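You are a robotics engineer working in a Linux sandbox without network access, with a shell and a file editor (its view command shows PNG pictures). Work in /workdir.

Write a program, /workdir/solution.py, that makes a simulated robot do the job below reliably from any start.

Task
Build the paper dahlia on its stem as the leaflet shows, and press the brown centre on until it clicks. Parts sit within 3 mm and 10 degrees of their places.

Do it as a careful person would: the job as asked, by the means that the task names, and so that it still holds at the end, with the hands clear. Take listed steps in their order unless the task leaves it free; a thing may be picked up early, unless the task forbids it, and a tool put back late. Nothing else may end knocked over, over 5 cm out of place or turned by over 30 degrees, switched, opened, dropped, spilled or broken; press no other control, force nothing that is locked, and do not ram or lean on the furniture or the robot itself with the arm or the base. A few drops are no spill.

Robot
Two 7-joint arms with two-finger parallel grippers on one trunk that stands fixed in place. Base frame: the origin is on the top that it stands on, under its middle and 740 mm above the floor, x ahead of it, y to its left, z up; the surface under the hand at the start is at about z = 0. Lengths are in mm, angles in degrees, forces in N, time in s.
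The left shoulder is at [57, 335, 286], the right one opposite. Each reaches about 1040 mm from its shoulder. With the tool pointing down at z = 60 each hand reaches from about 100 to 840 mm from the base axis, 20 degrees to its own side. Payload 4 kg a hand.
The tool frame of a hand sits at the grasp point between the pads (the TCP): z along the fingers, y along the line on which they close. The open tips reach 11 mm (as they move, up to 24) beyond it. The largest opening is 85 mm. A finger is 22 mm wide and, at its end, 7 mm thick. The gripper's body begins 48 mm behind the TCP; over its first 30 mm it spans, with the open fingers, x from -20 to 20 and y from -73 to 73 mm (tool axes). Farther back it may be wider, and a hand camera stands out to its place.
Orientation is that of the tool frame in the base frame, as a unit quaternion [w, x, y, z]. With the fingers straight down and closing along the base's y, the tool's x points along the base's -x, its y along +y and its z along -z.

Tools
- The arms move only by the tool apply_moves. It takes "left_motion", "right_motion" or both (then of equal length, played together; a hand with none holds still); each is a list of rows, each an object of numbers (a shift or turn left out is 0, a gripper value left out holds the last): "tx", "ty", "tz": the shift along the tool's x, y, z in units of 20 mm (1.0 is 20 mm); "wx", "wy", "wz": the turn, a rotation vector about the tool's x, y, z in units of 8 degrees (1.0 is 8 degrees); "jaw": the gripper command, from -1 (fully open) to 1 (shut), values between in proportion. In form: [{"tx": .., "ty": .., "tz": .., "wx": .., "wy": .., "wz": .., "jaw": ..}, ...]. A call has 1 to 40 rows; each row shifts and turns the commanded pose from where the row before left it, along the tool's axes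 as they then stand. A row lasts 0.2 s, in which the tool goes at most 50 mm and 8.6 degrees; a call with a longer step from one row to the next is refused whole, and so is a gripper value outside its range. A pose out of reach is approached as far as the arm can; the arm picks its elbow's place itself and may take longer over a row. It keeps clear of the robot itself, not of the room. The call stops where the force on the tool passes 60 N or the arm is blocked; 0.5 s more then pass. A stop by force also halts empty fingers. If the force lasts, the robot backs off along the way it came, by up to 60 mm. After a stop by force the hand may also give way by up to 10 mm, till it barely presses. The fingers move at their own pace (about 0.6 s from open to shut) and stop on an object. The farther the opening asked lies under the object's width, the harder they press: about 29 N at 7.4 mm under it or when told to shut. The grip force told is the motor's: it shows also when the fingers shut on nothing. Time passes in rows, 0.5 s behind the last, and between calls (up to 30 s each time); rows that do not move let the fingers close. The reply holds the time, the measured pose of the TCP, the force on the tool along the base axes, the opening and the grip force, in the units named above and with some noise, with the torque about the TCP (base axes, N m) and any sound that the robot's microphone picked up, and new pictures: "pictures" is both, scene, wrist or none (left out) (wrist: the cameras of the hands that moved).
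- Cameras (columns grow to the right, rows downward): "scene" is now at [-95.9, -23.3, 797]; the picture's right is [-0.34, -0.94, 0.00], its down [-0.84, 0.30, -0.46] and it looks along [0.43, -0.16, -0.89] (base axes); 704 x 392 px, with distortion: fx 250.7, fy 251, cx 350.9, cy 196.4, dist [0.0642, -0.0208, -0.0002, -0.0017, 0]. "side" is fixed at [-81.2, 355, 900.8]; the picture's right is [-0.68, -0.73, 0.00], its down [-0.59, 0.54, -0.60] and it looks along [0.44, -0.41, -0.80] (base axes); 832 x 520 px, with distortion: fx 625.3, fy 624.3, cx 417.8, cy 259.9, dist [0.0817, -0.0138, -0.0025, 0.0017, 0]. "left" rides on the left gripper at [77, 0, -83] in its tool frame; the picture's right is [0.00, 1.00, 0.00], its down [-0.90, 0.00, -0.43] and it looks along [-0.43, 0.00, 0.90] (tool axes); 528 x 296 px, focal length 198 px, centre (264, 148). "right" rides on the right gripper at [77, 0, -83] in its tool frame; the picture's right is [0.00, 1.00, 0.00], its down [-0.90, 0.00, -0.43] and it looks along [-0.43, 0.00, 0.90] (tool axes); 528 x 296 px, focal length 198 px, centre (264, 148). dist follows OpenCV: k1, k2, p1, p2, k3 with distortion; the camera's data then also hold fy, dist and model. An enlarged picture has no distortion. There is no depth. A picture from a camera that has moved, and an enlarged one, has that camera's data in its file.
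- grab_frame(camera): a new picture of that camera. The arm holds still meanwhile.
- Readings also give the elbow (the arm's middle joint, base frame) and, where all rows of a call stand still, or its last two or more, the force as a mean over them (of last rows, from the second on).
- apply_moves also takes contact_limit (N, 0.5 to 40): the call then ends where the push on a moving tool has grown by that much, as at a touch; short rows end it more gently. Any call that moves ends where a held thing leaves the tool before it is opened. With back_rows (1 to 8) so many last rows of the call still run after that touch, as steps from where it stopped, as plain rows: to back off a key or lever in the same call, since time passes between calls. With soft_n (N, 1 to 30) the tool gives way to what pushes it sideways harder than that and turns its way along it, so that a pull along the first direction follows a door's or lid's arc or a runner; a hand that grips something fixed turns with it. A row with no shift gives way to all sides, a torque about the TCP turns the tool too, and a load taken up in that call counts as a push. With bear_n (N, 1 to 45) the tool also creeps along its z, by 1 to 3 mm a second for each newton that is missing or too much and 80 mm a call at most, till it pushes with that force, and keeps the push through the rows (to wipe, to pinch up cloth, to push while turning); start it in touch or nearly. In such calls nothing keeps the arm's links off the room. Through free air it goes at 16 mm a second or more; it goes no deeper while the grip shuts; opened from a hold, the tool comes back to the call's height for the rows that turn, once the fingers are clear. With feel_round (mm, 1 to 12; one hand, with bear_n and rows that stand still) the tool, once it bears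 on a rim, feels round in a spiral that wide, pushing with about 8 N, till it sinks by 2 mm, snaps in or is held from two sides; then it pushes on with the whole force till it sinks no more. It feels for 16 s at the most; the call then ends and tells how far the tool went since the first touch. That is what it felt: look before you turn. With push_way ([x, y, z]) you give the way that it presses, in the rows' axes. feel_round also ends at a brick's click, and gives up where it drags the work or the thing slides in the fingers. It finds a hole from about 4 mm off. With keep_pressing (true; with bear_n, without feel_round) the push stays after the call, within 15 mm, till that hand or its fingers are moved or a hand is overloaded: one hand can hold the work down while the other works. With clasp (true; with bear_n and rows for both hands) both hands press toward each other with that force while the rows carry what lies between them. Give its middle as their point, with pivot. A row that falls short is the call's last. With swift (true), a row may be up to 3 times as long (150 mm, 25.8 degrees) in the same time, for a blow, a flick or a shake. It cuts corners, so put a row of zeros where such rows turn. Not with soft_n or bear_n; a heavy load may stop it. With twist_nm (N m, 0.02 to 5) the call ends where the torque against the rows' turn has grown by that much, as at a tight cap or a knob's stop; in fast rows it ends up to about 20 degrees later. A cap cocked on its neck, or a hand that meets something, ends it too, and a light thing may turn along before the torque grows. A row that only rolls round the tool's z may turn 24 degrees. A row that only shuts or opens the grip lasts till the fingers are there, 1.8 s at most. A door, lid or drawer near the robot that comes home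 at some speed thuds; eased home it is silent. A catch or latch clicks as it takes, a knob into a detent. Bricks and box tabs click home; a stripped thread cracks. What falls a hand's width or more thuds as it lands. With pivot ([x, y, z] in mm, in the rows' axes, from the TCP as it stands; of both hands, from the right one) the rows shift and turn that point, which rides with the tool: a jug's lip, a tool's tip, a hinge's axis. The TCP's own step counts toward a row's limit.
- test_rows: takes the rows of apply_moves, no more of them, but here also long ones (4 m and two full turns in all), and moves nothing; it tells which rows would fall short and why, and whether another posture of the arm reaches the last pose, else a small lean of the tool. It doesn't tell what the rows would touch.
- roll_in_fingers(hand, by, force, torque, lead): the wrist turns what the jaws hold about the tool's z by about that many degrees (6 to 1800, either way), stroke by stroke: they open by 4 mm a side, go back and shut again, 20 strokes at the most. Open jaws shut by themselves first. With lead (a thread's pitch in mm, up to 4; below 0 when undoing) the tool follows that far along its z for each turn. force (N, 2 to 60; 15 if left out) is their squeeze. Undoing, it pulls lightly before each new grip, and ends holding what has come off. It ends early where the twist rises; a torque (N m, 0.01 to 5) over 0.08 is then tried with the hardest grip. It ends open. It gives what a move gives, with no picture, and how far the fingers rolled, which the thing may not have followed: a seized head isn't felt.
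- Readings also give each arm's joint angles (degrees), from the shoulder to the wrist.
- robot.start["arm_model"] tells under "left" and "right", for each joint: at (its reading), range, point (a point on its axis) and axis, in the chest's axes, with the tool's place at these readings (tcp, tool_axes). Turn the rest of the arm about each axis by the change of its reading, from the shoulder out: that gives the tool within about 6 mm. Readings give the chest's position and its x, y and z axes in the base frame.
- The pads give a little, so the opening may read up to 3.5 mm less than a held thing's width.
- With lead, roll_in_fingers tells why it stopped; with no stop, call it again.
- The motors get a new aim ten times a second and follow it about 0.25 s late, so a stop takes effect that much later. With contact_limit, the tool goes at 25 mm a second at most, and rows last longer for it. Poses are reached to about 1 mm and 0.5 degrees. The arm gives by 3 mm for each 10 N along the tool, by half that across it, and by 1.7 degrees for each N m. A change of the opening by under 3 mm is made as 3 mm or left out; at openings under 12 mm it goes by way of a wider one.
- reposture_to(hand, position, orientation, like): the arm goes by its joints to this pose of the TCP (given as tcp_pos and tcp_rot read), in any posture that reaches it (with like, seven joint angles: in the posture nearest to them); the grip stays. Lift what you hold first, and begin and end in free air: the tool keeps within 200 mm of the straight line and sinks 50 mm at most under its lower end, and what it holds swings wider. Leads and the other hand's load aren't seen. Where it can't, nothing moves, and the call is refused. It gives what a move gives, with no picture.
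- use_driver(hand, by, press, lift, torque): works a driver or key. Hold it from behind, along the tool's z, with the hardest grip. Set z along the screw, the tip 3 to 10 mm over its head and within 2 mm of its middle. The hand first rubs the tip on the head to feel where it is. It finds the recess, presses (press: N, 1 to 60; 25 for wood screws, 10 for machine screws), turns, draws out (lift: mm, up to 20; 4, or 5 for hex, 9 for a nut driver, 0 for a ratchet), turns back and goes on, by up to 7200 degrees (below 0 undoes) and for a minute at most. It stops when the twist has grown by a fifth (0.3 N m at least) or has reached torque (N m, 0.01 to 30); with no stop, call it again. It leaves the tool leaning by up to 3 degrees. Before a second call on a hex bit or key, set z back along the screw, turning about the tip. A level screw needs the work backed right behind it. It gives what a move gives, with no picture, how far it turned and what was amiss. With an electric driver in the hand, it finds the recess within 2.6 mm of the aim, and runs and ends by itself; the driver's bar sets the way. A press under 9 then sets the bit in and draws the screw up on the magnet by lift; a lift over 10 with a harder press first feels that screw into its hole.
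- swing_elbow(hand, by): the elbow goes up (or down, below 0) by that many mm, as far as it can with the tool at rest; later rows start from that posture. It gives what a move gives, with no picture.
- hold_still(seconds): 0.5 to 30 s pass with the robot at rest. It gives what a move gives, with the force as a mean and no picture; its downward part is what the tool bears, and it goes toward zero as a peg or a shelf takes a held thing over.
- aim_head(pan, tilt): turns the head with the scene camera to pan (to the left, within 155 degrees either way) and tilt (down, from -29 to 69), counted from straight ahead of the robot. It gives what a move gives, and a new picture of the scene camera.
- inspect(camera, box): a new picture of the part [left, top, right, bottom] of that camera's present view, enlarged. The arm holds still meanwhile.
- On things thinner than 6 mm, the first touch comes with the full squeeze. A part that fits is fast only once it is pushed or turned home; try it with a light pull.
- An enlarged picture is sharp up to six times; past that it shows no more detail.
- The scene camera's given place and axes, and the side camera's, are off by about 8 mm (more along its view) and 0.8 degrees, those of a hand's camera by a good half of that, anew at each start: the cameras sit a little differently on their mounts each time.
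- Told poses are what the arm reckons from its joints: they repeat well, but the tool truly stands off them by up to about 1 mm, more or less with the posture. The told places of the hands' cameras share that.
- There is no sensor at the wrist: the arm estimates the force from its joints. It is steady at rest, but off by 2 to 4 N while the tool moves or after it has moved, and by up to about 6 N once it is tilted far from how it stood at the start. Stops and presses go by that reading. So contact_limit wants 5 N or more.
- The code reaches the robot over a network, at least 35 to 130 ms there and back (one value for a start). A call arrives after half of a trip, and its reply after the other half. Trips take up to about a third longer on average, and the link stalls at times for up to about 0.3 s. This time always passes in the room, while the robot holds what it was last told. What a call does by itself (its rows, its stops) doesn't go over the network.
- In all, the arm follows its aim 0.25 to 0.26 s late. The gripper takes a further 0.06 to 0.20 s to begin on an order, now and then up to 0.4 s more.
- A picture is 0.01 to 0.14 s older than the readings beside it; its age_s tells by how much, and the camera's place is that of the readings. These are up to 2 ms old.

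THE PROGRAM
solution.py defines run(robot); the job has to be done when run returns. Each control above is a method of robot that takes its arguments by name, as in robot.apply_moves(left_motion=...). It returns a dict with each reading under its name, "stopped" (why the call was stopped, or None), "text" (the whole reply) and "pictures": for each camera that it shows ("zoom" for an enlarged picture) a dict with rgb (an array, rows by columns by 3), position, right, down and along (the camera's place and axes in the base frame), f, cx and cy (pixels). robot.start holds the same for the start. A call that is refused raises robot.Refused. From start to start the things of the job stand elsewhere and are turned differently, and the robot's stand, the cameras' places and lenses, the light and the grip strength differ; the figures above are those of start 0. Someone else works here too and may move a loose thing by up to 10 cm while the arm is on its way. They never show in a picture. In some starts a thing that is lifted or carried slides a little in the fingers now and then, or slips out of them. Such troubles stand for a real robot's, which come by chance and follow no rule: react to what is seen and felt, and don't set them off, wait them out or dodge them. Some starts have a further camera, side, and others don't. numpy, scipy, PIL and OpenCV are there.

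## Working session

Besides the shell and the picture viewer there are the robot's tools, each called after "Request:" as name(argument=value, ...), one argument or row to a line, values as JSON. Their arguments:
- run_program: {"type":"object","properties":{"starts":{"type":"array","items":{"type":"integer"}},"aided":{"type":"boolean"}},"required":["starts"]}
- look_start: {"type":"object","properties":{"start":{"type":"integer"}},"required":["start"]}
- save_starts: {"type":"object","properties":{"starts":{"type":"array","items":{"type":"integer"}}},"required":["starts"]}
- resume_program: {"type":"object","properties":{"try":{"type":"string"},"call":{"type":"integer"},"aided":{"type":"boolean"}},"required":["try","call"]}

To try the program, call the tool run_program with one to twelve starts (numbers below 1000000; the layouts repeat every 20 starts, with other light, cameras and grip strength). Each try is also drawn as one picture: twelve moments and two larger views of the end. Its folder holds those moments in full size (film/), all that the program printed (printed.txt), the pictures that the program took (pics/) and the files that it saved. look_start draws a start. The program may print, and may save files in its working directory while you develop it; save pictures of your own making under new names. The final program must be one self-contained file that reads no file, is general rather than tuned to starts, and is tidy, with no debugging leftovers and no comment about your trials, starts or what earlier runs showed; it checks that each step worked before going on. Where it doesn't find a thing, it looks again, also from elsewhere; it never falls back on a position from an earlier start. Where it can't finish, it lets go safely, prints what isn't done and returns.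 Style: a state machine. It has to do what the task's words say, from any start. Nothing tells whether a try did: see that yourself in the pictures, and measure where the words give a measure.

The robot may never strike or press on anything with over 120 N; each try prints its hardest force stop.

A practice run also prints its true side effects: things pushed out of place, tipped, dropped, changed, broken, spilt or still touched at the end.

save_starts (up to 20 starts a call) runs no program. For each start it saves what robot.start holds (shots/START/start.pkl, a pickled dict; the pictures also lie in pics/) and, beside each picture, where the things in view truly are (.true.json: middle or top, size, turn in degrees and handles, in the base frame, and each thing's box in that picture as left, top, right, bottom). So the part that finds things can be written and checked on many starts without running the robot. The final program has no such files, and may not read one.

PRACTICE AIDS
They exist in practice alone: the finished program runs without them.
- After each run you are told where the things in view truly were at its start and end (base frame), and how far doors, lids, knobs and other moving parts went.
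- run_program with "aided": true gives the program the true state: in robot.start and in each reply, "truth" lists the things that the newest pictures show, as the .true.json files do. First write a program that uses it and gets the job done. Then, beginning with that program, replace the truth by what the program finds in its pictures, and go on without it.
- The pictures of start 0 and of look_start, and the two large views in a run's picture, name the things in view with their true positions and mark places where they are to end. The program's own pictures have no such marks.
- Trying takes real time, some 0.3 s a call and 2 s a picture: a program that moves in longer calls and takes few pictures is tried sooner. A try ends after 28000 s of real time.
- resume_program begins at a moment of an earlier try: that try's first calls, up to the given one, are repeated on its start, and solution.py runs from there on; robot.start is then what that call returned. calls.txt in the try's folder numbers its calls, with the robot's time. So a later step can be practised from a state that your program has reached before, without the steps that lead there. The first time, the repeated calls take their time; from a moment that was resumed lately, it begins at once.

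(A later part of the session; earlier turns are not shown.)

Request:
run_program(
  starts=[31,37,38,43,44,45,48,59],
  aided=true,
)

```text
start 31: the program ran to its end; ended at 963 s after 664 calls; force stops 1, the hardest at 60 N; side effects: none; picture: runs/017_start31/film.png
truly, at the start (base frame, mm): calyx middle [246.0, -233.0, 14.0], turned -11.0 degrees; largest petal ring middle [427.0, 112.0, 16.0], turned -173.0 degrees; large petal ring middle [452.0, -247.0, 20.0], turned 180.0 degrees; medium petal ring middle [235.0, 305.0, 21.0], turned 179.0 degrees; small petal ring middle [203.0, 88.0, 23.0], turned -163.0 degrees; stamen ring middle [229.0, -368.0, 21.0], turned -89.0 degrees; flower centre middle [373.0, 248.0, 23.0], turned 175.0 degrees; dahlia leaflet middle [638.0, -65.0, 133.0], turned -92.0 degrees; dahlia stem stand middle [315.0, -75.0, 86.0], turned -90.0 degrees; dahlia project board middle [360.0, -75.0, 5.0], turned -90.0 degrees
truly, at the end (base frame, mm): calyx middle [315.0, -75.0, 99.0], turned -30.0 degrees; largest petal ring middle [314.0, -73.0, 110.0], turned 117.0 degrees; large petal ring middle [315.0, -78.0, 125.0], turned -90.0 degrees; medium petal ring middle [235.0, 306.0, 21.0], turned 180.0 degrees; small petal ring middle [203.0, 88.0, 23.0], turned -163.0 degrees; stamen ring middle [229.0, -368.0, 21.0], turned -89.0 degrees; flower centre middle [373.0, 248.0, 23.0], turned 175.0 degrees
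312.9, 36.1] [-1.4, 0.3, 0.6] w 25.3 []
     #609 t=876.0 apply_moves stopped=stopped in row 4 (left hand): touch heard=None [238.7, 312.8, 35.9] [0.4, 2.0, 1.4] w 25.3 []
   feel [-1.6 -3.1 -7.2] left 3.6 [238.7 312.8  35.9]
medium petal ring, grasp: the fingers do not get deep enough
[recover] medium petal ring #609 t=876.0 left
[find] medium petal ring #610 t=877.7 left
[examine] medium petal ring #613 t=884.2 left
   choose left at[239.6 316.7 230. ] lean[0. 0.] yaw 144.3 wind 150 slack 61  0.0s
   d053 0.98 at[236.  299.8   5.6] lean[-19.8  -0. ] yaw 119.2   TRUE c[235.0, 306.0, 21.0] yaw 179.0 tilt 20 z[-11.0, 53.0]
[grasp] medium petal ring #621 t=892.9 left
   choose left at[240.1 310.4  31.7] lean[-22.6  11.9] yaw -167.0 wind 172 slack 12 skew 12 0.0s
   d054 1.00 at[234.2 300.2   6.4] lean[-20.2  -0.1] yaw 119.2   TRUE c[235.0, 306.0, 21.0] yaw 179.0 tilt 20 z[-11.0, 53.0]
   feel [ -7.5 -14.6 -33. ] left -0.0 [239.7 314.2  39.6]
     #632 t=910.9 apply_moves stopped=stopped in row 4 (left hand): touch heard=None [239.3, 312.5, 36.1] [-1.1, -0.3, 0.0] w 24.9 []
     #634 t=913.4 apply_moves stopped=stopped in row 4 (left hand): touch heard=None [239.0, 312.4, 36.3] [0.4, 1.3, 0.2] w 24.9 []
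   feel [-1.6 -3.1 -7.2] left 4.2 [239.  312.4  36.3]
medium petal ring, grasp: the fingers do not get deep enough
[recover] medium petal ring #634 t=913.4 left
[find] medium petal ring #635 t=915.0 left
[examine] medium petal ring #638 t=922.4 left
   choose left at[241.7 319.3 230. ] lean[0. 0.] yaw 145.2 wind 150 slack 62  0.0s
   d055 0.99 at[235.6 300.1   5.5] lean[-19.7   0. ] yaw 179.2   TRUE c[235.0, 306.0, 21.0] yaw 179.0 tilt 20 z[-11.0, 53.0]
[grasp] medium petal ring #646 t=932.5 left
   choose left at[239.8 310.6  31.7] lean[-22.5  11.9] yaw -167.2 wind 172 slack 11 skew 12 0.0s
   d056 0.99 at[234.3 300.2   6.2] lean[-20.1  -0.2] yaw 179.2   TRUE c[235.0, 306.0, 21.0] yaw 179.0 tilt 20 z[-11.0, 53.0]
   feel [ -7.4 -14.3 -33.3] left 1.2 [240.  314.4  40.7]
     #660 t=953.3 apply_moves stopped=stopped in row 4 (left hand): touch heard=None [239.4, 312.4, 36.0] [-0.2, 1.4, 0.9] w 25.3 []
     #662 t=955.7 apply_moves stopped=stopped in row 4 (left hand): touch heard=None [239.6, 313.3, 36.0] [0.4, 2.0, 0.8] w 25.3 []
   feel [-1.6 -3.1 -7.2] left 4.5 [239.6 313.3  36. ]
medium petal ring, grasp: the fingers do not get deep enough
[recover] medium petal ring #662 t=955.7 left
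Not done: medium petal ring, small petal ring, stamen ring, brown centre

start 37: the program ran to its end; ended at 688 s after 533 calls; force stops 0; side effects: none; picture: runs/017_start37/film.png
truly, at the start (base frame, mm): calyx middle [205.0, -184.0, 13.0], turned -17.0 degrees; largest petal ring middle [415.0, 152.0, 16.0], turned -90.0 degrees; large petal ring middle [422.0, -237.0, 20.0], turned -90.0 degrees; medium petal ring middle [259.0, 338.0, 24.0], turned -61.0 degrees; small petal ring middle [226.0, 161.0, 25.0], turned -142.0 degrees; stamen ring middle [201.0, -318.0, 18.0], turned -105.0 degrees; flower centre middle [457.0, 299.0, 23.0], turned -78.0 degrees; dahlia leaflet middle [629.0, 11.0, 133.0], turned -90.0 degrees; dahlia stem stand middle [315.0, -25.0, 86.0], turned -90.0 degrees; dahlia project board middle [360.0, -25.0, 5.0], turned -90.0 degrees
truly, at the end (base frame, mm): calyx middle [315.0, -24.0, 99.0], turned -31.0 degrees; largest petal ring middle [312.0, -27.0, 110.0], turned -142.0 degrees; large petal ring middle [317.0, -24.0, 125.0], turned 11.0 degrees; medium petal ring middle [315.0, -24.0, 139.0], turned -31.0 degrees; small petal ring middle [315.0, -25.0, 150.0], turned -92.0 degrees; stamen ring middle [315.0, -25.0, 156.0], turned -163.0 degrees; flower centre middle [315.0, -25.0, 168.0], turned -173.0 degrees
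.0, 188.0] yaw -173.0 tilt 1 z[174.0, 202.0]
[thread] brown centre #504 t=650.6 left
   feel [ -0.  -0. -16.] left -0.0 [313.4 -25.7 195.8]
[seat] brown centre #505 t=652.9 left
   d072 0.98 at[313.7 -26.  158.2] lean[ 0.2 -0.1] yaw -88.9 | rel at[  0.1  -0.8 -38. ] lean[-0.7 -0.3] yaw -134.1 w 24.1  TRUE c[315.0, -25.0, 172.0] yaw -173.0 tilt 1 z[159.0, 186.0]
   feel [-0.  -0.  -4.7] left 1.6 [313.7 -26.  193.1]
[verify] brown centre #510 t=659.2 left
   d073 0.99 at[313.5 -26.2 155.3] lean[-0.2  0.2] yaw -91.2   TRUE c[315.0, -25.0, 170.0] yaw -173.0 tilt 0 z[156.0, 183.0]
   d074 0.74 at[314.  -25.4 141.8] lean[ 0.7 -0.3] yaw -90.9   TRUE c[315.0, -25.0, 156.0] yaw -163.0 tilt 0 z[144.0, 168.0]
   d075 0.71 at[314.  -25.5 141.7] lean[ 0.2 -0.2] yaw -90.9   TRUE c[315.0, -25.0, 156.0] yaw -163.0 tilt 0 z[144.0, 168.0]
   d076 0.95 at[313.7 -25.9 132. ] lean[-0.9  0.4] yaw -92.1   TRUE c[315.0, -25.0, 150.0] yaw -92.0 tilt 0 z[134.0, 166.0]
   d077 0.95 at[313.7 -25.9 132. ] lean[-0.8  0.4] yaw -92.1   TRUE c[315.0, -25.0, 150.0] yaw -92.0 tilt 0 z[134.0, 166.0]
   d078 0.99 at[313.3 -25.3 123.5] lean[-0.1  0.2] yaw -91.0   TRUE c[315.0, -24.0, 139.0] yaw -31.0 tilt 0 z[124.0, 153.0]
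   d079 0.93 at[313.1 -25.3 123.6] lean[-0.1  0.7] yaw -90.9   TRUE c[315.0, -24.0, 139.0] yaw -31.0 tilt 0 z[124.0, 153.0]
   d080 0.99 at[313.1 -25.7 113.5] lean[-0.3  0.2] yaw -91.6   TRUE c[317.0, -24.0, 125.0] yaw 11.0 tilt 0 z[114.0, 136.0]
   d081 0.99 at[313.1 -25.7 113.5] lean[-0.4  0.3] yaw -40.2   TRUE c[317.0, -24.0, 125.0] yaw 11.0 tilt 0 z[114.0, 136.0]
   d082 0.97 at[313.1 -25.7 103.6] lean[-0.2 -0. ] yaw -91.1   TRUE c[312.0, -27.0, 110.0] yaw -142.0 tilt 0 z[104.0, 117.0]
   d083 0.97 at[313.1 -25.7 103.6] lean[-0.2 -0. ] yaw -39.7   TRUE c[312.0, -27.0, 110.0] yaw -142.0 tilt 0 z[104.0, 117.0]
[press] brown centre #516 t=663.5 left
     #524 t=675.6 apply_moves stopped=stopped in row 6 (left hand): touch heard=None [314.4, -26.6, 206.8] [0.0, -0.5, 1.2] w 0.0 []
     #526 t=677.9 apply_moves stopped=stopped in row 4 (left hand): touch heard=None [314.3, -26.9, 206.9] [-0.4, -0.1, 2.1] w 0.0 []
   feel [ -0.  -0. -11.] left 5.1 [314.3 -26.9 206.9]
     #527 t=679.6 apply_moves stopped= heard=snap [314.2, -27.0, 205.4] [-1.6, 3.1, 24.4] w 0.0 []
[verify] brown centre #528 t=681.2 left
   d084 0.99 at[313.5 -25.9 154.1] lean[-0.2  0.2] yaw -91.0   TRUE c[315.0, -25.0, 168.0] yaw -173.0 tilt 0 z[155.0, 182.0]
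The dahlia is built and its centre has clicked on.

start 38: the program ran to its end; ended at 745 s after 555 calls; force stops 0; side effects: none; picture: runs/017_start38/film.png
truly, at the start (base frame, mm): calyx middle [191.0, -152.0, 14.0], turned 28.0 degrees; largest petal ring middle [365.0, 202.0, 16.0], turned -90.0 degrees; large petal ring middle [390.0, -156.0, 20.0], turned 108.0 degrees; medium petal ring middle [232.0, 393.0, 24.0], turned 71.0 degrees; small petal ring middle [204.0, 197.0, 25.0], turned -170.0 degrees; stamen ring middle [165.0, -283.0, 21.0], turned 33.0 degrees; flower centre middle [137.0, 83.0, 12.0], turned 72.0 degrees; dahlia leaflet middle [594.0, 50.0, 133.0], turned -91.0 degrees; dahlia project board middle [310.0, 25.0, 5.0], turned -90.0 degrees; dahlia stem stand middle [265.0, 25.0, 86.0], turned -90.0 degrees
truly, at the end (base frame, mm): calyx middle [264.0, 25.0, 99.0], turned 29.0 degrees; largest petal ring middle [262.0, 26.0, 110.0], turned 166.0 degrees; large petal ring middle [263.0, 24.0, 125.0], turned -142.0 degrees; medium petal ring middle [265.0, 26.0, 139.0], turned -90.0 degrees; small petal ring middle [265.0, 25.0, 150.0], turned -150.0 degrees; stamen ring middle [265.0, 25.0, 156.0], turned -91.0 degrees; flower centre middle [265.0, 25.0, 168.0], turned -32.0 degrees
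  TRUE c[264.0, 25.0, 188.0] yaw -32.0 tilt 1 z[175.0, 202.0]
[thread] brown centre #526 t=705.6 right
   feel [ -0.   -0.  -16.6] left 0.0 [265.5  24.2 196. ]
[seat] brown centre #527 t=708.3 right
   d073 0.95 at[265.2  23.6 158.2] lean[-0.4 -0. ] yaw 34.2 | rel at[  0.1  -0.3 -37.8] lean[0.2 0. ] yaw 74.8 w 23.6  TRUE c[264.0, 25.0, 172.0] yaw -32.0 tilt 1 z[158.0, 186.0]
   feel [-0.  -0.  -4.7] left 2.5 [266.   24.4 193.8]
[verify] brown centre #532 t=714.4 right
   d074 0.98 at[265.2  24.1 155.6] lean[0.2 0.2] yaw -90.3   TRUE c[265.0, 25.0, 170.0] yaw -32.0 tilt 0 z[156.0, 183.0]
   d075 0.76 at[265.9  23.4 142.8] lean[-0.4  0.4] yaw -90.9   TRUE c[265.0, 25.0, 156.0] yaw -91.0 tilt 0 z[144.0, 168.0]
   d076 0.76 at[265.8  23.5 143. ] lean[-0.4  0.6] yaw -55.0   TRUE c[265.0, 25.0, 156.0] yaw -91.0 tilt 0 z[144.0, 168.0]
   d077 0.94 at[265.7  24.1 132.9] lean[ 0.2 -0.3] yaw -90.2   TRUE c[265.0, 25.0, 150.0] yaw -150.0 tilt 0 z[134.0, 166.0]
   d078 0.94 at[265.7  24.1 132.9] lean[ 0.1 -0.3] yaw -30.2   TRUE c[265.0, 25.0, 150.0] yaw -150.0 tilt 0 z[134.0, 166.0]
   d079 0.99 at[265.5  24.3 123.6] lean[-0.1  0.5] yaw -90.1   TRUE c[265.0, 26.0, 139.0] yaw -90.0 tilt 0 z[124.0, 153.0]
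   d080 0.99 at[265.5  24.3 123.6] lean[-0.1  0.5] yaw -90.1   TRUE c[265.0, 26.0, 139.0] yaw -90.0 tilt 0 z[124.0, 153.0]
   d081 0.88 at[265.5  23.9 113.8] lean[-0.1  0. ] yaw -90.2   TRUE c[263.0, 24.0, 125.0] yaw -142.0 tilt 0 z[114.0, 136.0]
   d082 0.88 at[265.5  23.9 113.8] lean[-0.1  0.1] yaw -38.8   TRUE c[263.0, 24.0, 125.0] yaw -142.0 tilt 0 z[114.0, 136.0]
   d083 1.00 at[265.5  23.9 104.2] lean[-0.1  0.2] yaw -90.7   TRUE c[262.0, 26.0, 110.0] yaw 166.0 tilt 0 z[104.0, 117.0]
   d084 1.00 at[265.5  23.9 104.2] lean[-0.   0.2] yaw -39.2   TRUE c[262.0, 26.0, 110.0] yaw 166.0 tilt 0 z[104.0, 117.0]
[press] brown centre #538 t=719.0 right
     #546 t=731.4 apply_moves stopped=stopped in row 6 (right hand): touch heard=None [265.4, 25.1, 206.7] [-0.8, 3.3, 2.4] w 0.0 []
     #548 t=733.7 apply_moves stopped=stopped in row 4 (right hand): touch heard=None [265.7, 24.6, 206.6] [-1.6, 0.4, 1.9] w 0.0 []
   feel [ -0.  -0. -11.] left 4.2 [265.7  24.6 206.6]
     #549 t=735.5 apply_moves stopped= heard=snap [265.8, 24.9, 205.4] [-2.7, -3.1, 25.4] w 0.0 []
[verify] brown centre #550 t=737.1 right
   d085 0.97 at[265.6  24.1 154.1] lean[0.2 0.2] yaw -90.6   TRUE c[265.0, 25.0, 168.0] yaw -32.0 tilt 0 z[155.0, 182.0]
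The dahlia is built and its centre has clicked on.

start 43: the program ran to its end; ended at 598 s after 463 calls; force stops 0; side effects: none; picture: runs/017_start43/film.png
truly, at the start (base frame, mm): calyx middle [199.0, -260.0, 11.0], turned -53.0 degrees; largest petal ring middle [415.0, 102.0, 16.0], turned -90.0 degrees; large petal ring middle [404.0, -276.0, 20.0], turned 10.0 degrees; medium petal ring middle [214.0, 255.0, 24.0], turned 51.0 degrees; small petal ring middle [270.0, 75.0, 25.0], turned -90.0 degrees; stamen ring middle [230.0, -429.0, 21.0], turned -70.0 degrees; flower centre middle [501.0, 234.0, 23.0], turned 116.0 degrees; dahlia stem stand middle [315.0, -75.0, 86.0], turned -90.0 degrees; dahlia project board middle [360.0, -75.0, 5.0], turned -90.0 degrees; dahlia leaflet middle [638.0, -61.0, 133.0], turned -91.0 degrees
truly, at the end (base frame, mm): calyx middle [315.0, -74.0, 99.0], turned -152.0 degrees; largest petal ring middle [312.0, -74.0, 110.0], turned 167.0 degrees; large petal ring middle [314.0, -72.0, 125.0], turned 115.0 degrees; medium petal ring middle [315.0, -75.0, 139.0], turned 90.0 degrees; small petal ring middle [315.0, -75.0, 150.0], turned -27.0 degrees; stamen ring middle [314.0, -75.0, 156.0], turned 93.0 degrees; flower centre middle [315.0, -75.0, 168.0], turned 25.0 degrees
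.5 w 24.0  TRUE c[315.0, -76.0, 188.0] yaw 24.0 tilt 0 z[175.0, 202.0]
[thread] brown centre #437 t=561.4 left
   feel [ -0.   -0.  -15.8] left 0.1 [313.8 -76.1 195.4]
[seat] brown centre #438 t=563.8 left
   d071 0.92 at[315.5 -76.2 158.5] lean[-0.1  0. ] yaw -89.0 | rel at[  1.3  -1.1 -37.1] lean[ 0.1 -0.1] yaw -131.5 w 24.0  TRUE c[315.0, -75.0, 173.0] yaw 24.0 tilt 0 z[159.0, 187.0]
   feel [-0. -0. -5.] left 1.5 [313.8 -76.  192.1]
[verify] brown centre #443 t=569.7 left
   d072 0.92 at[315.3 -76.3 154.9] lean[-0.3  0.2] yaw -89.5   TRUE c[315.0, -75.0, 170.0] yaw 25.0 tilt 0 z[156.0, 183.0]
   d073 0.78 at[314.9 -75.8 143. ] lean[-0.1 -0.2] yaw -87.1   TRUE c[314.0, -74.0, 156.0] yaw 93.0 tilt 0 z[144.0, 168.0]
   d074 0.78 at[314.7 -75.6 143. ] lean[0.3 0.5] yaw -87.2   TRUE c[314.0, -74.0, 156.0] yaw 93.0 tilt 0 z[144.0, 168.0]
   d075 0.99 at[315.5 -75.7 133. ] lean[-0.5 -0.2] yaw -87.1   TRUE c[315.0, -74.0, 150.0] yaw -27.0 tilt 0 z[134.0, 166.0]
   d076 0.99 at[315.5 -75.7 133. ] lean[-0.5 -0.2] yaw -87.1   TRUE c[315.0, -74.0, 150.0] yaw -27.0 tilt 0 z[134.0, 166.0]
   d077 0.98 at[315.1 -75.8 123.7] lean[ 0. -0.] yaw -90.2   TRUE c[315.0, -74.0, 139.0] yaw 90.0 tilt 0 z[124.0, 153.0]
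   d078 0.59 at[314.8 -75.7 119.9] lean[0.7 0.4] yaw -64.5   TRUE c[315.0, -74.0, 139.0] yaw 90.0 tilt 0 z[124.0, 153.0]
   d079 0.97 at[315.4 -75.9 114. ] lean[-0.4 -0.1] yaw -90.8   TRUE c[314.0, -72.0, 125.0] yaw 115.0 tilt 0 z[114.0, 136.0]
   d080 0.97 at[315.4 -75.9 114. ] lean[-0.4 -0.1] yaw -39.3   TRUE c[314.0, -72.0, 125.0] yaw 115.0 tilt 0 z[114.0, 136.0]
   d081 0.95 at[315. -76. 104.] lean[-0.4  0.1] yaw -90.1   TRUE c[312.0, -74.0, 110.0] yaw 167.0 tilt 0 z[104.0, 117.0]
   d082 0.95 at[315. -76. 104.] lean[-0.4  0.1] yaw -38.7   TRUE c[312.0, -74.0, 110.0] yaw 167.0 tilt 0 z[104.0, 117.0]
[press] brown centre #449 t=574.6 left
     #454 t=584.4 apply_moves stopped=stopped in row 6 (left hand): touch heard=None [315.8, -76.2, 206.8] [-0.4, 1.6, 2.3] w 0.0 []
     #456 t=586.6 apply_moves stopped=stopped in row 4 (left hand): touch heard=None [315.8, -76.4, 206.8] [-0.3, 0.7, 2.4] w 0.0 []
   feel [ -0.  -0. -11.] left 5.8 [315.8 -76.4 206.8]
     #457 t=588.4 apply_moves stopped= heard=snap [316.0, -77.2, 205.4] [-2.5, 5.9, 26.5] w 0.0 []
[verify] brown centre #458 t=589.9 left
   d083 0.91 at[315.3 -76.1 153.8] lean[-0.2  0.2] yaw -88.7   TRUE c[315.0, -75.0, 168.0] yaw 25.0 tilt 0 z[155.0, 182.0]
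The dahlia is built and its centre has clicked on.

start 44: the program ran to its end; ended at 682 s after 520 calls; force stops 0; side effects: none; picture: runs/017_start44/film.png
truly, at the start (base frame, mm): calyx middle [245.0, -298.0, 14.0], turned -18.0 degrees; largest petal ring middle [415.0, 52.0, 16.0], turned -90.0 degrees; large petal ring middle [430.0, -286.0, 20.0], turned 95.0 degrees; medium petal ring middle [250.0, 230.0, 24.0], turned 61.0 degrees; small petal ring middle [226.0, 3.0, 25.0], turned -174.0 degrees; stamen ring middle [196.0, -458.0, 15.0], turned 94.0 degrees; flower centre middle [506.0, 223.0, 23.0], turned 166.0 degrees; dahlia stem stand middle [315.0, -125.0, 86.0], turned -90.0 degrees; dahlia leaflet middle [648.0, -137.0, 133.0], turned -90.0 degrees; dahlia project board middle [360.0, -125.0, 5.0], turned -90.0 degrees
truly, at the end (base frame, mm): calyx middle [314.0, -125.0, 99.0], turned -90.0 degrees; largest petal ring middle [312.0, -127.0, 110.0], turned -141.0 degrees; large petal ring middle [312.0, -124.0, 125.0], turned 167.0 degrees; medium petal ring middle [314.0, -125.0, 139.0], turned 90.0 degrees; small petal ring middle [315.0, -125.0, 150.0], turned -147.0 degrees; stamen ring middle [315.0, -125.0, 156.0], turned -55.0 degrees; flower centre middle [315.0, -125.0, 168.0], turned 70.0 degrees
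ad] brown centre #494 t=645.0 left
   feel [ -0.   -0.  -15.9] left 0.2 [ 313.9 -125.   196. ]
[seat] brown centre #495 t=647.6 left
   d073 0.94 at[ 315.2 -125.8  158.3] lean[ 0.2 -0.3] yaw -95.8 | rel at[  0.3  -0.4 -38. ] lean[ 1.2 -0.1] yaw -135.4 w 24.1  TRUE c[315.0, -125.0, 173.0] yaw 70.0 tilt 1 z[159.0, 186.0]
   feel [-0.  -0.  -4.8] left 1.5 [ 313.9 -125.3  192.9]
[verify] brown centre #500 t=653.3 left
   d074 0.98 at[ 314.4 -126.1  155.3] lean[-0.2  0.2] yaw -88.5   TRUE c[315.0, -125.0, 170.0] yaw 70.0 tilt 0 z[156.0, 183.0]
   d075 0.75 at[ 314.2 -126.   143. ] lean[0.1 0.9] yaw -91.1   TRUE c[315.0, -125.0, 156.0] yaw -55.0 tilt 0 z[144.0, 168.0]
   d076 0.78 at[ 314.2 -126.   143. ] lean[0.2 1. ] yaw -55.1   TRUE c[315.0, -125.0, 156.0] yaw -55.0 tilt 0 z[144.0, 168.0]
   d077 0.92 at[ 314.5 -126.1  131.7] lean[-0.5  0.2] yaw -86.9   TRUE c[315.0, -125.0, 150.0] yaw -147.0 tilt 0 z[134.0, 166.0]
   d078 0.92 at[ 314.5 -126.1  131.7] lean[-0.5  0.2] yaw -86.9   TRUE c[315.0, -125.0, 150.0] yaw -147.0 tilt 0 z[134.0, 166.0]
   d079 0.99 at[ 313.9 -125.5  123.3] lean[-0.3  0.1] yaw -89.9   TRUE c[314.0, -124.0, 139.0] yaw 90.0 tilt 0 z[124.0, 153.0]
   d080 0.55 at[ 314.4 -126.5  125.5] lean[2. 3.] yaw -86.5   TRUE c[314.0, -124.0, 139.0] yaw 90.0 tilt 0 z[124.0, 153.0]
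   d081 0.93 at[ 314.  -125.4  113.3] lean[-0.2  0.2] yaw -89.9   TRUE c[312.0, -124.0, 125.0] yaw 167.0 tilt 0 z[114.0, 136.0]
   d082 0.93 at[ 314.  -125.4  113.4] lean[-0.3  0.2] yaw -38.5   TRUE c[312.0, -124.0, 125.0] yaw 167.0 tilt 0 z[114.0, 136.0]
   d083 0.98 at[ 313.9 -125.5  103.3] lean[ 0.1 -0.2] yaw -89.7   TRUE c[312.0, -126.0, 110.0] yaw -141.0 tilt 0 z[104.0, 117.0]
   d084 0.98 at[ 313.9 -125.5  103.3] lean[ 0.1 -0.2] yaw -38.3   TRUE c[312.0, -126.0, 110.0] yaw -141.0 tilt 0 z[104.0, 117.0]
[press] brown centre #506 t=658.0 left
     #511 t=667.4 apply_moves stopped=stopped in row 6 (left hand): touch heard=None [314.6, -126.1, 207.0] [0.0, 0.3, 1.2] w 0.0 []
     #513 t=669.8 apply_moves stopped=stopped in row 5 (left hand): touch heard=None [314.7, -125.9, 206.8] [-1.3, 1.0, 1.5] w 0.0 []
   feel [ -0.  -0. -11.] left 4.8 [ 314.7 -125.9  206.8]
     #514 t=671.6 apply_moves stopped= heard=snap [314.7, -126.4, 205.8] [-4.6, 6.3, 25.7] w 0.0 []
[verify] brown centre #515 t=673.1 left
   d085 0.98 at[ 314.4 -125.9  154. ] lean[-0.3  0.2] yaw -90.2   TRUE c[315.0, -125.0, 168.0] yaw 70.0 tilt 0 z[155.0, 182.0]
The dahlia is built and its centre has clicked on.

start 45: the program ran to its end; ended at 635 s after 497 calls; force stops 0; side effects: none; picture: runs/017_start45/film.png
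truly, at the start (base frame, mm): calyx middle [243.0, -180.0, 14.0], turned 58.0 degrees; largest petal ring middle [446.0, 140.0, 16.0], turned 179.0 degrees; large petal ring middle [448.0, -240.0, 20.0], turned -84.0 degrees; medium petal ring middle [241.0, 368.0, 18.0], turned 66.0 degrees; small petal ring middle [288.0, 218.0, 25.0], turned 59.0 degrees; stamen ring middle [262.0, -366.0, 21.0], turned 95.0 degrees; flower centre middle [452.0, 252.0, 23.0], turned 6.0 degrees; dahlia stem stand middle [315.0, -25.0, 86.0], turned -90.0 degrees; dahlia project board middle [360.0, -25.0, 5.0], turned -90.0 degrees; dahlia leaflet middle [643.0, 28.0, 133.0], turned -91.0 degrees
truly, at the end (base frame, mm): calyx middle [315.0, -25.0, 99.0], turned 29.0 degrees; largest petal ring middle [312.0, -27.0, 110.0], turned -143.0 degrees; large petal ring middle [317.0, -24.0, 125.0], turned 13.0 degrees; medium petal ring middle [315.0, -25.0, 139.0], turned -90.0 degrees; small petal ring middle [315.0, -25.0, 150.0], turned -32.0 degrees; stamen ring middle [315.0, -24.0, 156.0], turned -127.0 degrees; flower centre middle [315.0, -25.0, 168.0], turned -89.0 degrees
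 -25.0, 189.0] yaw -89.0 tilt 1 z[175.0, 202.0]
[thread] brown centre #468 t=598.0 left
   feel [ -0.   -0.  -15.7] left -0.2 [314.3 -25.7 196.3]
[seat] brown centre #469 t=600.4 left
   d078 0.91 at[316.9 -24.7 158.3] lean[0.4 0.1] yaw -104.6 | rel at[  2.3  -1.5 -38.3] lean[-0.2  0.2] yaw -150.0 w 23.7  TRUE c[315.0, -25.0, 173.0] yaw -89.0 tilt 1 z[159.0, 187.0]
   feel [-0.  -0.  -4.8] left 1.5 [313.8 -26.  193.3]
[verify] brown centre #474 t=605.7 left
   d079 0.98 at[316.  -25.3 154.7] lean[-0.2  0.1] yaw -91.3   TRUE c[315.0, -25.0, 170.0] yaw -89.0 tilt 0 z[156.0, 183.0]
   d080 0.69 at[316.4 -24.5 140.9] lean[-0.8  0.1] yaw -91.1   TRUE c[315.0, -24.0, 156.0] yaw -127.0 tilt 0 z[144.0, 168.0]
   d081 0.70 at[315.9 -24.8 141.8] lean[-1.3  1.4] yaw -55.2   TRUE c[315.0, -24.0, 156.0] yaw -127.0 tilt 0 z[144.0, 168.0]
   d082 0.96 at[316.1 -25.5 132.5] lean[-0.7  0.3] yaw -92.5   TRUE c[315.0, -25.0, 150.0] yaw -32.0 tilt 0 z[134.0, 166.0]
   d083 0.95 at[316.1 -25.5 132.6] lean[-0.7  0.3] yaw -92.5   TRUE c[315.0, -25.0, 150.0] yaw -32.0 tilt 0 z[134.0, 166.0]
   d084 0.98 at[315.8 -25.8 123.5] lean[-0.2  0.2] yaw -90.6   TRUE c[315.0, -25.0, 139.0] yaw -90.0 tilt 0 z[124.0, 153.0]
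   d085 0.52 at[317.4 -25.9 126.4] lean[0.5 1.3] yaw -33.8   TRUE c[315.0, -25.0, 139.0] yaw -90.0 tilt 0 z[124.0, 153.0]
   d086 0.91 at[315.5 -25.4 113.8] lean[-0.4  0.6] yaw -89.6   TRUE c[317.0, -24.0, 125.0] yaw 13.0 tilt 0 z[114.0, 136.0]
   d087 0.91 at[315.5 -25.4 113.8] lean[-0.4  0.5] yaw -38.2   TRUE c[317.0, -24.0, 125.0] yaw 13.0 tilt 0 z[114.0, 136.0]
   d088 1.00 at[315.8 -25.6 103.1] lean[-0.3  0.1] yaw -91.8   TRUE c[312.0, -27.0, 110.0] yaw -143.0 tilt 0 z[104.0, 117.0]
   d089 0.98 at[315.8 -25.6 103.1] lean[-0.3  0.1] yaw -40.3   TRUE c[312.0, -27.0, 110.0] yaw -143.0 tilt 0 z[104.0, 117.0]
[press] brown centre #480 t=610.3 left
     #488 t=622.1 apply_moves stopped=stopped in row 6 (left hand): touch heard=None [316.1, -25.5, 206.7] [1.2, -0.4, 2.0] w 0.0 []
     #490 t=624.3 apply_moves stopped=stopped in row 5 (left hand): touch heard=None [316.0, -25.8, 207.0] [-0.3, -1.3, 1.2] w 0.0 []
   feel [ -0.  -0. -11.] left 5.9 [316.  -25.8 207. ]
     #491 t=626.1 apply_moves stopped= heard=snap [316.9, -25.8, 205.7] [-3.1, 0.7, 25.0] w 0.0 []
[verify] brown centre #492 t=627.6 left
   d090 0.98 at[316.5 -25.2 153.6] lean[-0.2  0.1] yaw -90.6   TRUE c[315.0, -25.0, 168.0] yaw -89.0 tilt 0 z[155.0, 182.0]
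The dahlia is built and its centre has clicked on.

start 48: the program ran to its end; ended at 647 s after 486 calls; force stops 0; side effects: none; picture: runs/017_start48/film.png
truly, at the start (base frame, mm): calyx middle [208.0, -204.0, 14.0], turned -80.0 degrees; largest petal ring middle [415.0, 152.0, 16.0], turned -90.0 degrees; large petal ring middle [444.0, -192.0, 20.0], turned 5.0 degrees; medium petal ring middle [310.0, 362.0, 19.0], turned -175.0 degrees; small petal ring middle [270.0, 125.0, 25.0], turned -90.0 degrees; stamen ring middle [291.0, -344.0, 21.0], turned -91.0 degrees; flower centre middle [383.0, 273.0, 23.0], turned 75.0 degrees; dahlia leaflet middle [640.0, -22.0, 133.0], turned -92.0 degrees; dahlia stem stand middle [315.0, -25.0, 86.0], turned -90.0 degrees; dahlia project board middle [360.0, -25.0, 5.0], turned -90.0 degrees
truly, at the end (base frame, mm): calyx middle [315.0, -26.0, 99.0], turned -151.0 degrees; largest petal ring middle [312.0, -27.0, 110.0], turned -142.0 degrees; large petal ring middle [312.0, -24.0, 125.0], turned 167.0 degrees; medium petal ring middle [315.0, -25.0, 139.0], turned 91.0 degrees; small petal ring middle [315.0, -25.0, 150.0], turned -31.0 degrees; stamen ring middle [315.0, -25.0, 156.0], turned 18.0 degrees; flower centre middle [315.0, -25.0, 168.0], turned -22.0 degrees
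UE c[314.0, -25.0, 188.0] yaw -22.0 tilt 0 z[174.0, 201.0]
[thread] brown centre #459 t=609.6 left
   feel [ -0.   -0.  -15.7] left 0.1 [313.5 -26.1 196.1]
[seat] brown centre #460 t=612.1 left
   d071 0.97 at[315.6 -25.7 158.1] lean[-0.3  0.1] yaw -90.3 | rel at[  1.7  -1.3 -37.9] lean[-0.1  0.3] yaw -135.6 w 23.9  TRUE c[314.0, -25.0, 172.0] yaw -22.0 tilt 0 z[158.0, 186.0]
   feel [-0.  -0.  -4.6] left 1.9 [313.4 -26.2 193.3]
[verify] brown centre #465 t=618.5 left
   d072 0.97 at[315.3 -26.2 155.4] lean[-0.2  0.2] yaw -89.1   TRUE c[315.0, -25.0, 170.0] yaw -22.0 tilt 0 z[156.0, 183.0]
   d073 0.74 at[315.6 -25.5 142. ] lean[0.7 0.3] yaw -90.4   TRUE c[315.0, -25.0, 156.0] yaw 18.0 tilt 0 z[144.0, 168.0]
   d074 0.73 at[315.6 -25.5 141.9] lean[0.8 0.3] yaw -90.5   TRUE c[315.0, -25.0, 156.0] yaw 18.0 tilt 0 z[144.0, 168.0]
   d075 0.97 at[316.3 -25.9 132.3] lean[-0.7  0.5] yaw -90.7   TRUE c[315.0, -25.0, 150.0] yaw -31.0 tilt 0 z[134.0, 166.0]
   d076 0.97 at[316.3 -25.9 132.3] lean[-0.7  0.5] yaw -30.7   TRUE c[315.0, -25.0, 150.0] yaw -31.0 tilt 0 z[134.0, 166.0]
   d077 0.99 at[315.7 -26.2 123.7] lean[0.1 0.1] yaw -89.4   TRUE c[315.0, -25.0, 139.0] yaw 91.0 tilt 0 z[124.0, 153.0]
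   d078 0.99 at[315.7 -26.2 123.7] lean[0.1 0.1] yaw -89.4   TRUE c[315.0, -25.0, 139.0] yaw 91.0 tilt 0 z[124.0, 153.0]
   d079 0.95 at[315.4 -25.8 113.6] lean[-0.4  0.2] yaw -90.4   TRUE c[312.0, -24.0, 125.0] yaw 167.0 tilt 0 z[114.0, 136.0]
   d080 0.95 at[315.4 -25.8 113.6] lean[-0.4  0.2] yaw -38.9   TRUE c[312.0, -24.0, 125.0] yaw 167.0 tilt 0 z[114.0, 136.0]
   d081 0.97 at[315.3 -26.5 103.9] lean[-0.2  0.1] yaw -91.0   TRUE c[312.0, -27.0, 110.0] yaw -142.0 tilt 0 z[104.0, 117.0]
   d082 0.97 at[315.3 -26.5 103.9] lean[-0.2  0.1] yaw -39.6   TRUE c[312.0, -27.0, 110.0] yaw -142.0 tilt 0 z[104.0, 117.0]
[press] brown centre #471 t=623.1 left
     #477 t=633.6 apply_moves stopped=stopped in row 6 (left hand): touch heard=None [315.6, -26.2, 207.0] [-0.6, 0.1, 2.2] w 0.0 []
     #479 t=635.8 apply_moves stopped=stopped in row 4 (left hand): touch heard=None [315.7, -26.4, 207.0] [-0.9, 0.8, 2.2] w 0.0 []
   feel [ -0.  -0. -11.] left 5.2 [315.7 -26.4 207. ]
     #480 t=637.7 apply_moves stopped= heard=snap [315.7, -27.1, 205.6] [-2.7, 4.7, 24.6] w 0.0 []
[verify] brown centre #481 t=639.3 left
   d083 0.96 at[315.7 -26.3 154.4] lean[-0.3  0.2] yaw -88.7   TRUE c[315.0, -25.0, 168.0] yaw -22.0 tilt 0 z[155.0, 182.0]
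The dahlia is built and its centre has clicked on.

start 59: the program ran to its end; ended at 806 s after 575 calls; force stops 0; side effects: none; picture: runs/017_start59/film.png
truly, at the start (base frame, mm): calyx middle [375.0, -364.0, 14.0], turned 155.0 degrees; largest petal ring middle [415.0, 152.0, 16.0], turned -90.0 degrees; large petal ring middle [447.0, -208.0, 20.0], turned -179.0 degrees; medium petal ring middle [204.0, 247.0, 22.0], turned 87.0 degrees; small petal ring middle [270.0, 125.0, 25.0], turned -90.0 degrees; stamen ring middle [195.0, -333.0, 15.0], turned 74.0 degrees; flower centre middle [496.0, 300.0, 23.0], turned 89.0 degrees; dahlia leaflet middle [632.0, -14.0, 133.0], turned -91.0 degrees; dahlia stem stand middle [315.0, -25.0, 86.0], turned -90.0 degrees; dahlia project board middle [360.0, -25.0, 5.0], turned -90.0 degrees
truly, at the end (base frame, mm): calyx middle [315.0, -25.0, 99.0], turned -91.0 degrees; largest petal ring middle [312.0, -27.0, 110.0], turned -142.0 degrees; large petal ring middle [315.0, -27.0, 125.0], turned -91.0 degrees; medium petal ring middle [315.0, -25.0, 139.0], turned -92.0 degrees; small petal ring middle [315.0, -25.0, 150.0], turned -33.0 degrees; stamen ring middle [315.0, -25.0, 156.0], turned -130.0 degrees; flower centre middle [315.0, -25.0, 168.0], turned -12.0 degrees
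25.0, 189.0] yaw -10.0 tilt 0 z[175.0, 203.0]
[thread] brown centre #546 t=767.5 left
   feel [ -0.   -0.  -16.1] left 0.6 [315.9 -24.5 195.5]
[seat] brown centre #547 t=770.2 left
   d086 0.94 at[315.  -24.  158.2] lean[0.4 0.1] yaw -73.5 | rel at[ -0.1   0.4 -37.3] lean[-0.5 -0.5] yaw -119.1 w 24.1  TRUE c[314.0, -25.0, 173.0] yaw -10.0 tilt 1 z[160.0, 187.0]
   feel [-0.  -0.  -4.7] left 0.6 [315.7 -24.4 191.4]
[verify] brown centre #552 t=775.7 left
   d087 0.96 at[314.5 -24.3 154.6] lean[-0.3  0.2] yaw -73.7   TRUE c[315.0, -25.0, 170.0] yaw -12.0 tilt 0 z[156.0, 183.0]
   d088 0.72 at[314.7 -25.  141.9] lean[-0.9  0.9] yaw -94.4   TRUE c[315.0, -25.0, 156.0] yaw -130.0 tilt 0 z[144.0, 168.0]
   d089 0.69 at[314.6 -25.1 142.1] lean[-1.1  1.1] yaw -58.3   TRUE c[315.0, -25.0, 156.0] yaw -130.0 tilt 0 z[144.0, 168.0]
   d090 0.97 at[314.5 -24.1 132.1] lean[-0.8  0.2] yaw -93.6   TRUE c[314.0, -25.0, 150.0] yaw -33.0 tilt 0 z[134.0, 166.0]
   d091 0.97 at[314.5 -24.  132.1] lean[-0.8  0.2] yaw -33.6   TRUE c[314.0, -25.0, 150.0] yaw -33.0 tilt 0 z[134.0, 166.0]
   d092 0.99 at[314.7 -24.8 123.1] lean[-0.4  0.3] yaw -92.1   TRUE c[315.0, -25.0, 139.0] yaw -92.0 tilt 0 z[124.0, 153.0]
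   d093 1.00 at[314.7 -24.8 123.1] lean[-0.4  0.3] yaw -32.1   TRUE c[315.0, -25.0, 139.0] yaw -92.0 tilt 0 z[124.0, 153.0]
   d094 0.95 at[314.6 -24.5 112.9] lean[-0.5  0.3] yaw -90.8   TRUE c[315.0, -27.0, 125.0] yaw -91.0 tilt 0 z[114.0, 136.0]
   d095 0.95 at[314.6 -24.5 112.9] lean[-0.5  0.3] yaw -39.3   TRUE c[315.0, -27.0, 125.0] yaw -91.0 tilt 0 z[114.0, 136.0]
   d096 0.95 at[314.3 -24.3 102.9] lean[-0.3  0.2] yaw -90.4   TRUE c[312.0, -26.0, 110.0] yaw -142.0 tilt 0 z[104.0, 117.0]
   d097 0.95 at[314.3 -24.2 102.8] lean[-0.3  0.2] yaw -38.9   TRUE c[312.0, -26.0, 110.0] yaw -142.0 tilt 0 z[104.0, 117.0]
[press] brown centre #558 t=780.5 left
     #566 t=792.7 apply_moves stopped=stopped in row 6 (left hand): touch heard=None [315.4, -24.2, 206.9] [0.4, -1.4, 0.0] w 0.0 []
     #568 t=795.1 apply_moves stopped=stopped in row 5 (left hand): touch heard=None [315.3, -24.0, 206.9] [0.9, -1.7, -0.1] w 0.0 []
   feel [ -0.  -0. -11.] left 6.1 [315.3 -24.  206.9]
     #569 t=797.0 apply_moves stopped= heard=snap [316.2, -24.9, 205.4] [-1.9, 3.7, 25.8] w 0.0 []
[verify] brown centre #570 t=798.6 left
   d098 0.97 at[315.3 -24.1 153.3] lean[-0.3  0.2] yaw -74.2   TRUE c[315.0, -25.0, 168.0] yaw -12.0 tilt 0 z[155.0, 182.0]
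The dahlia is built and its centre has clicked on.
```

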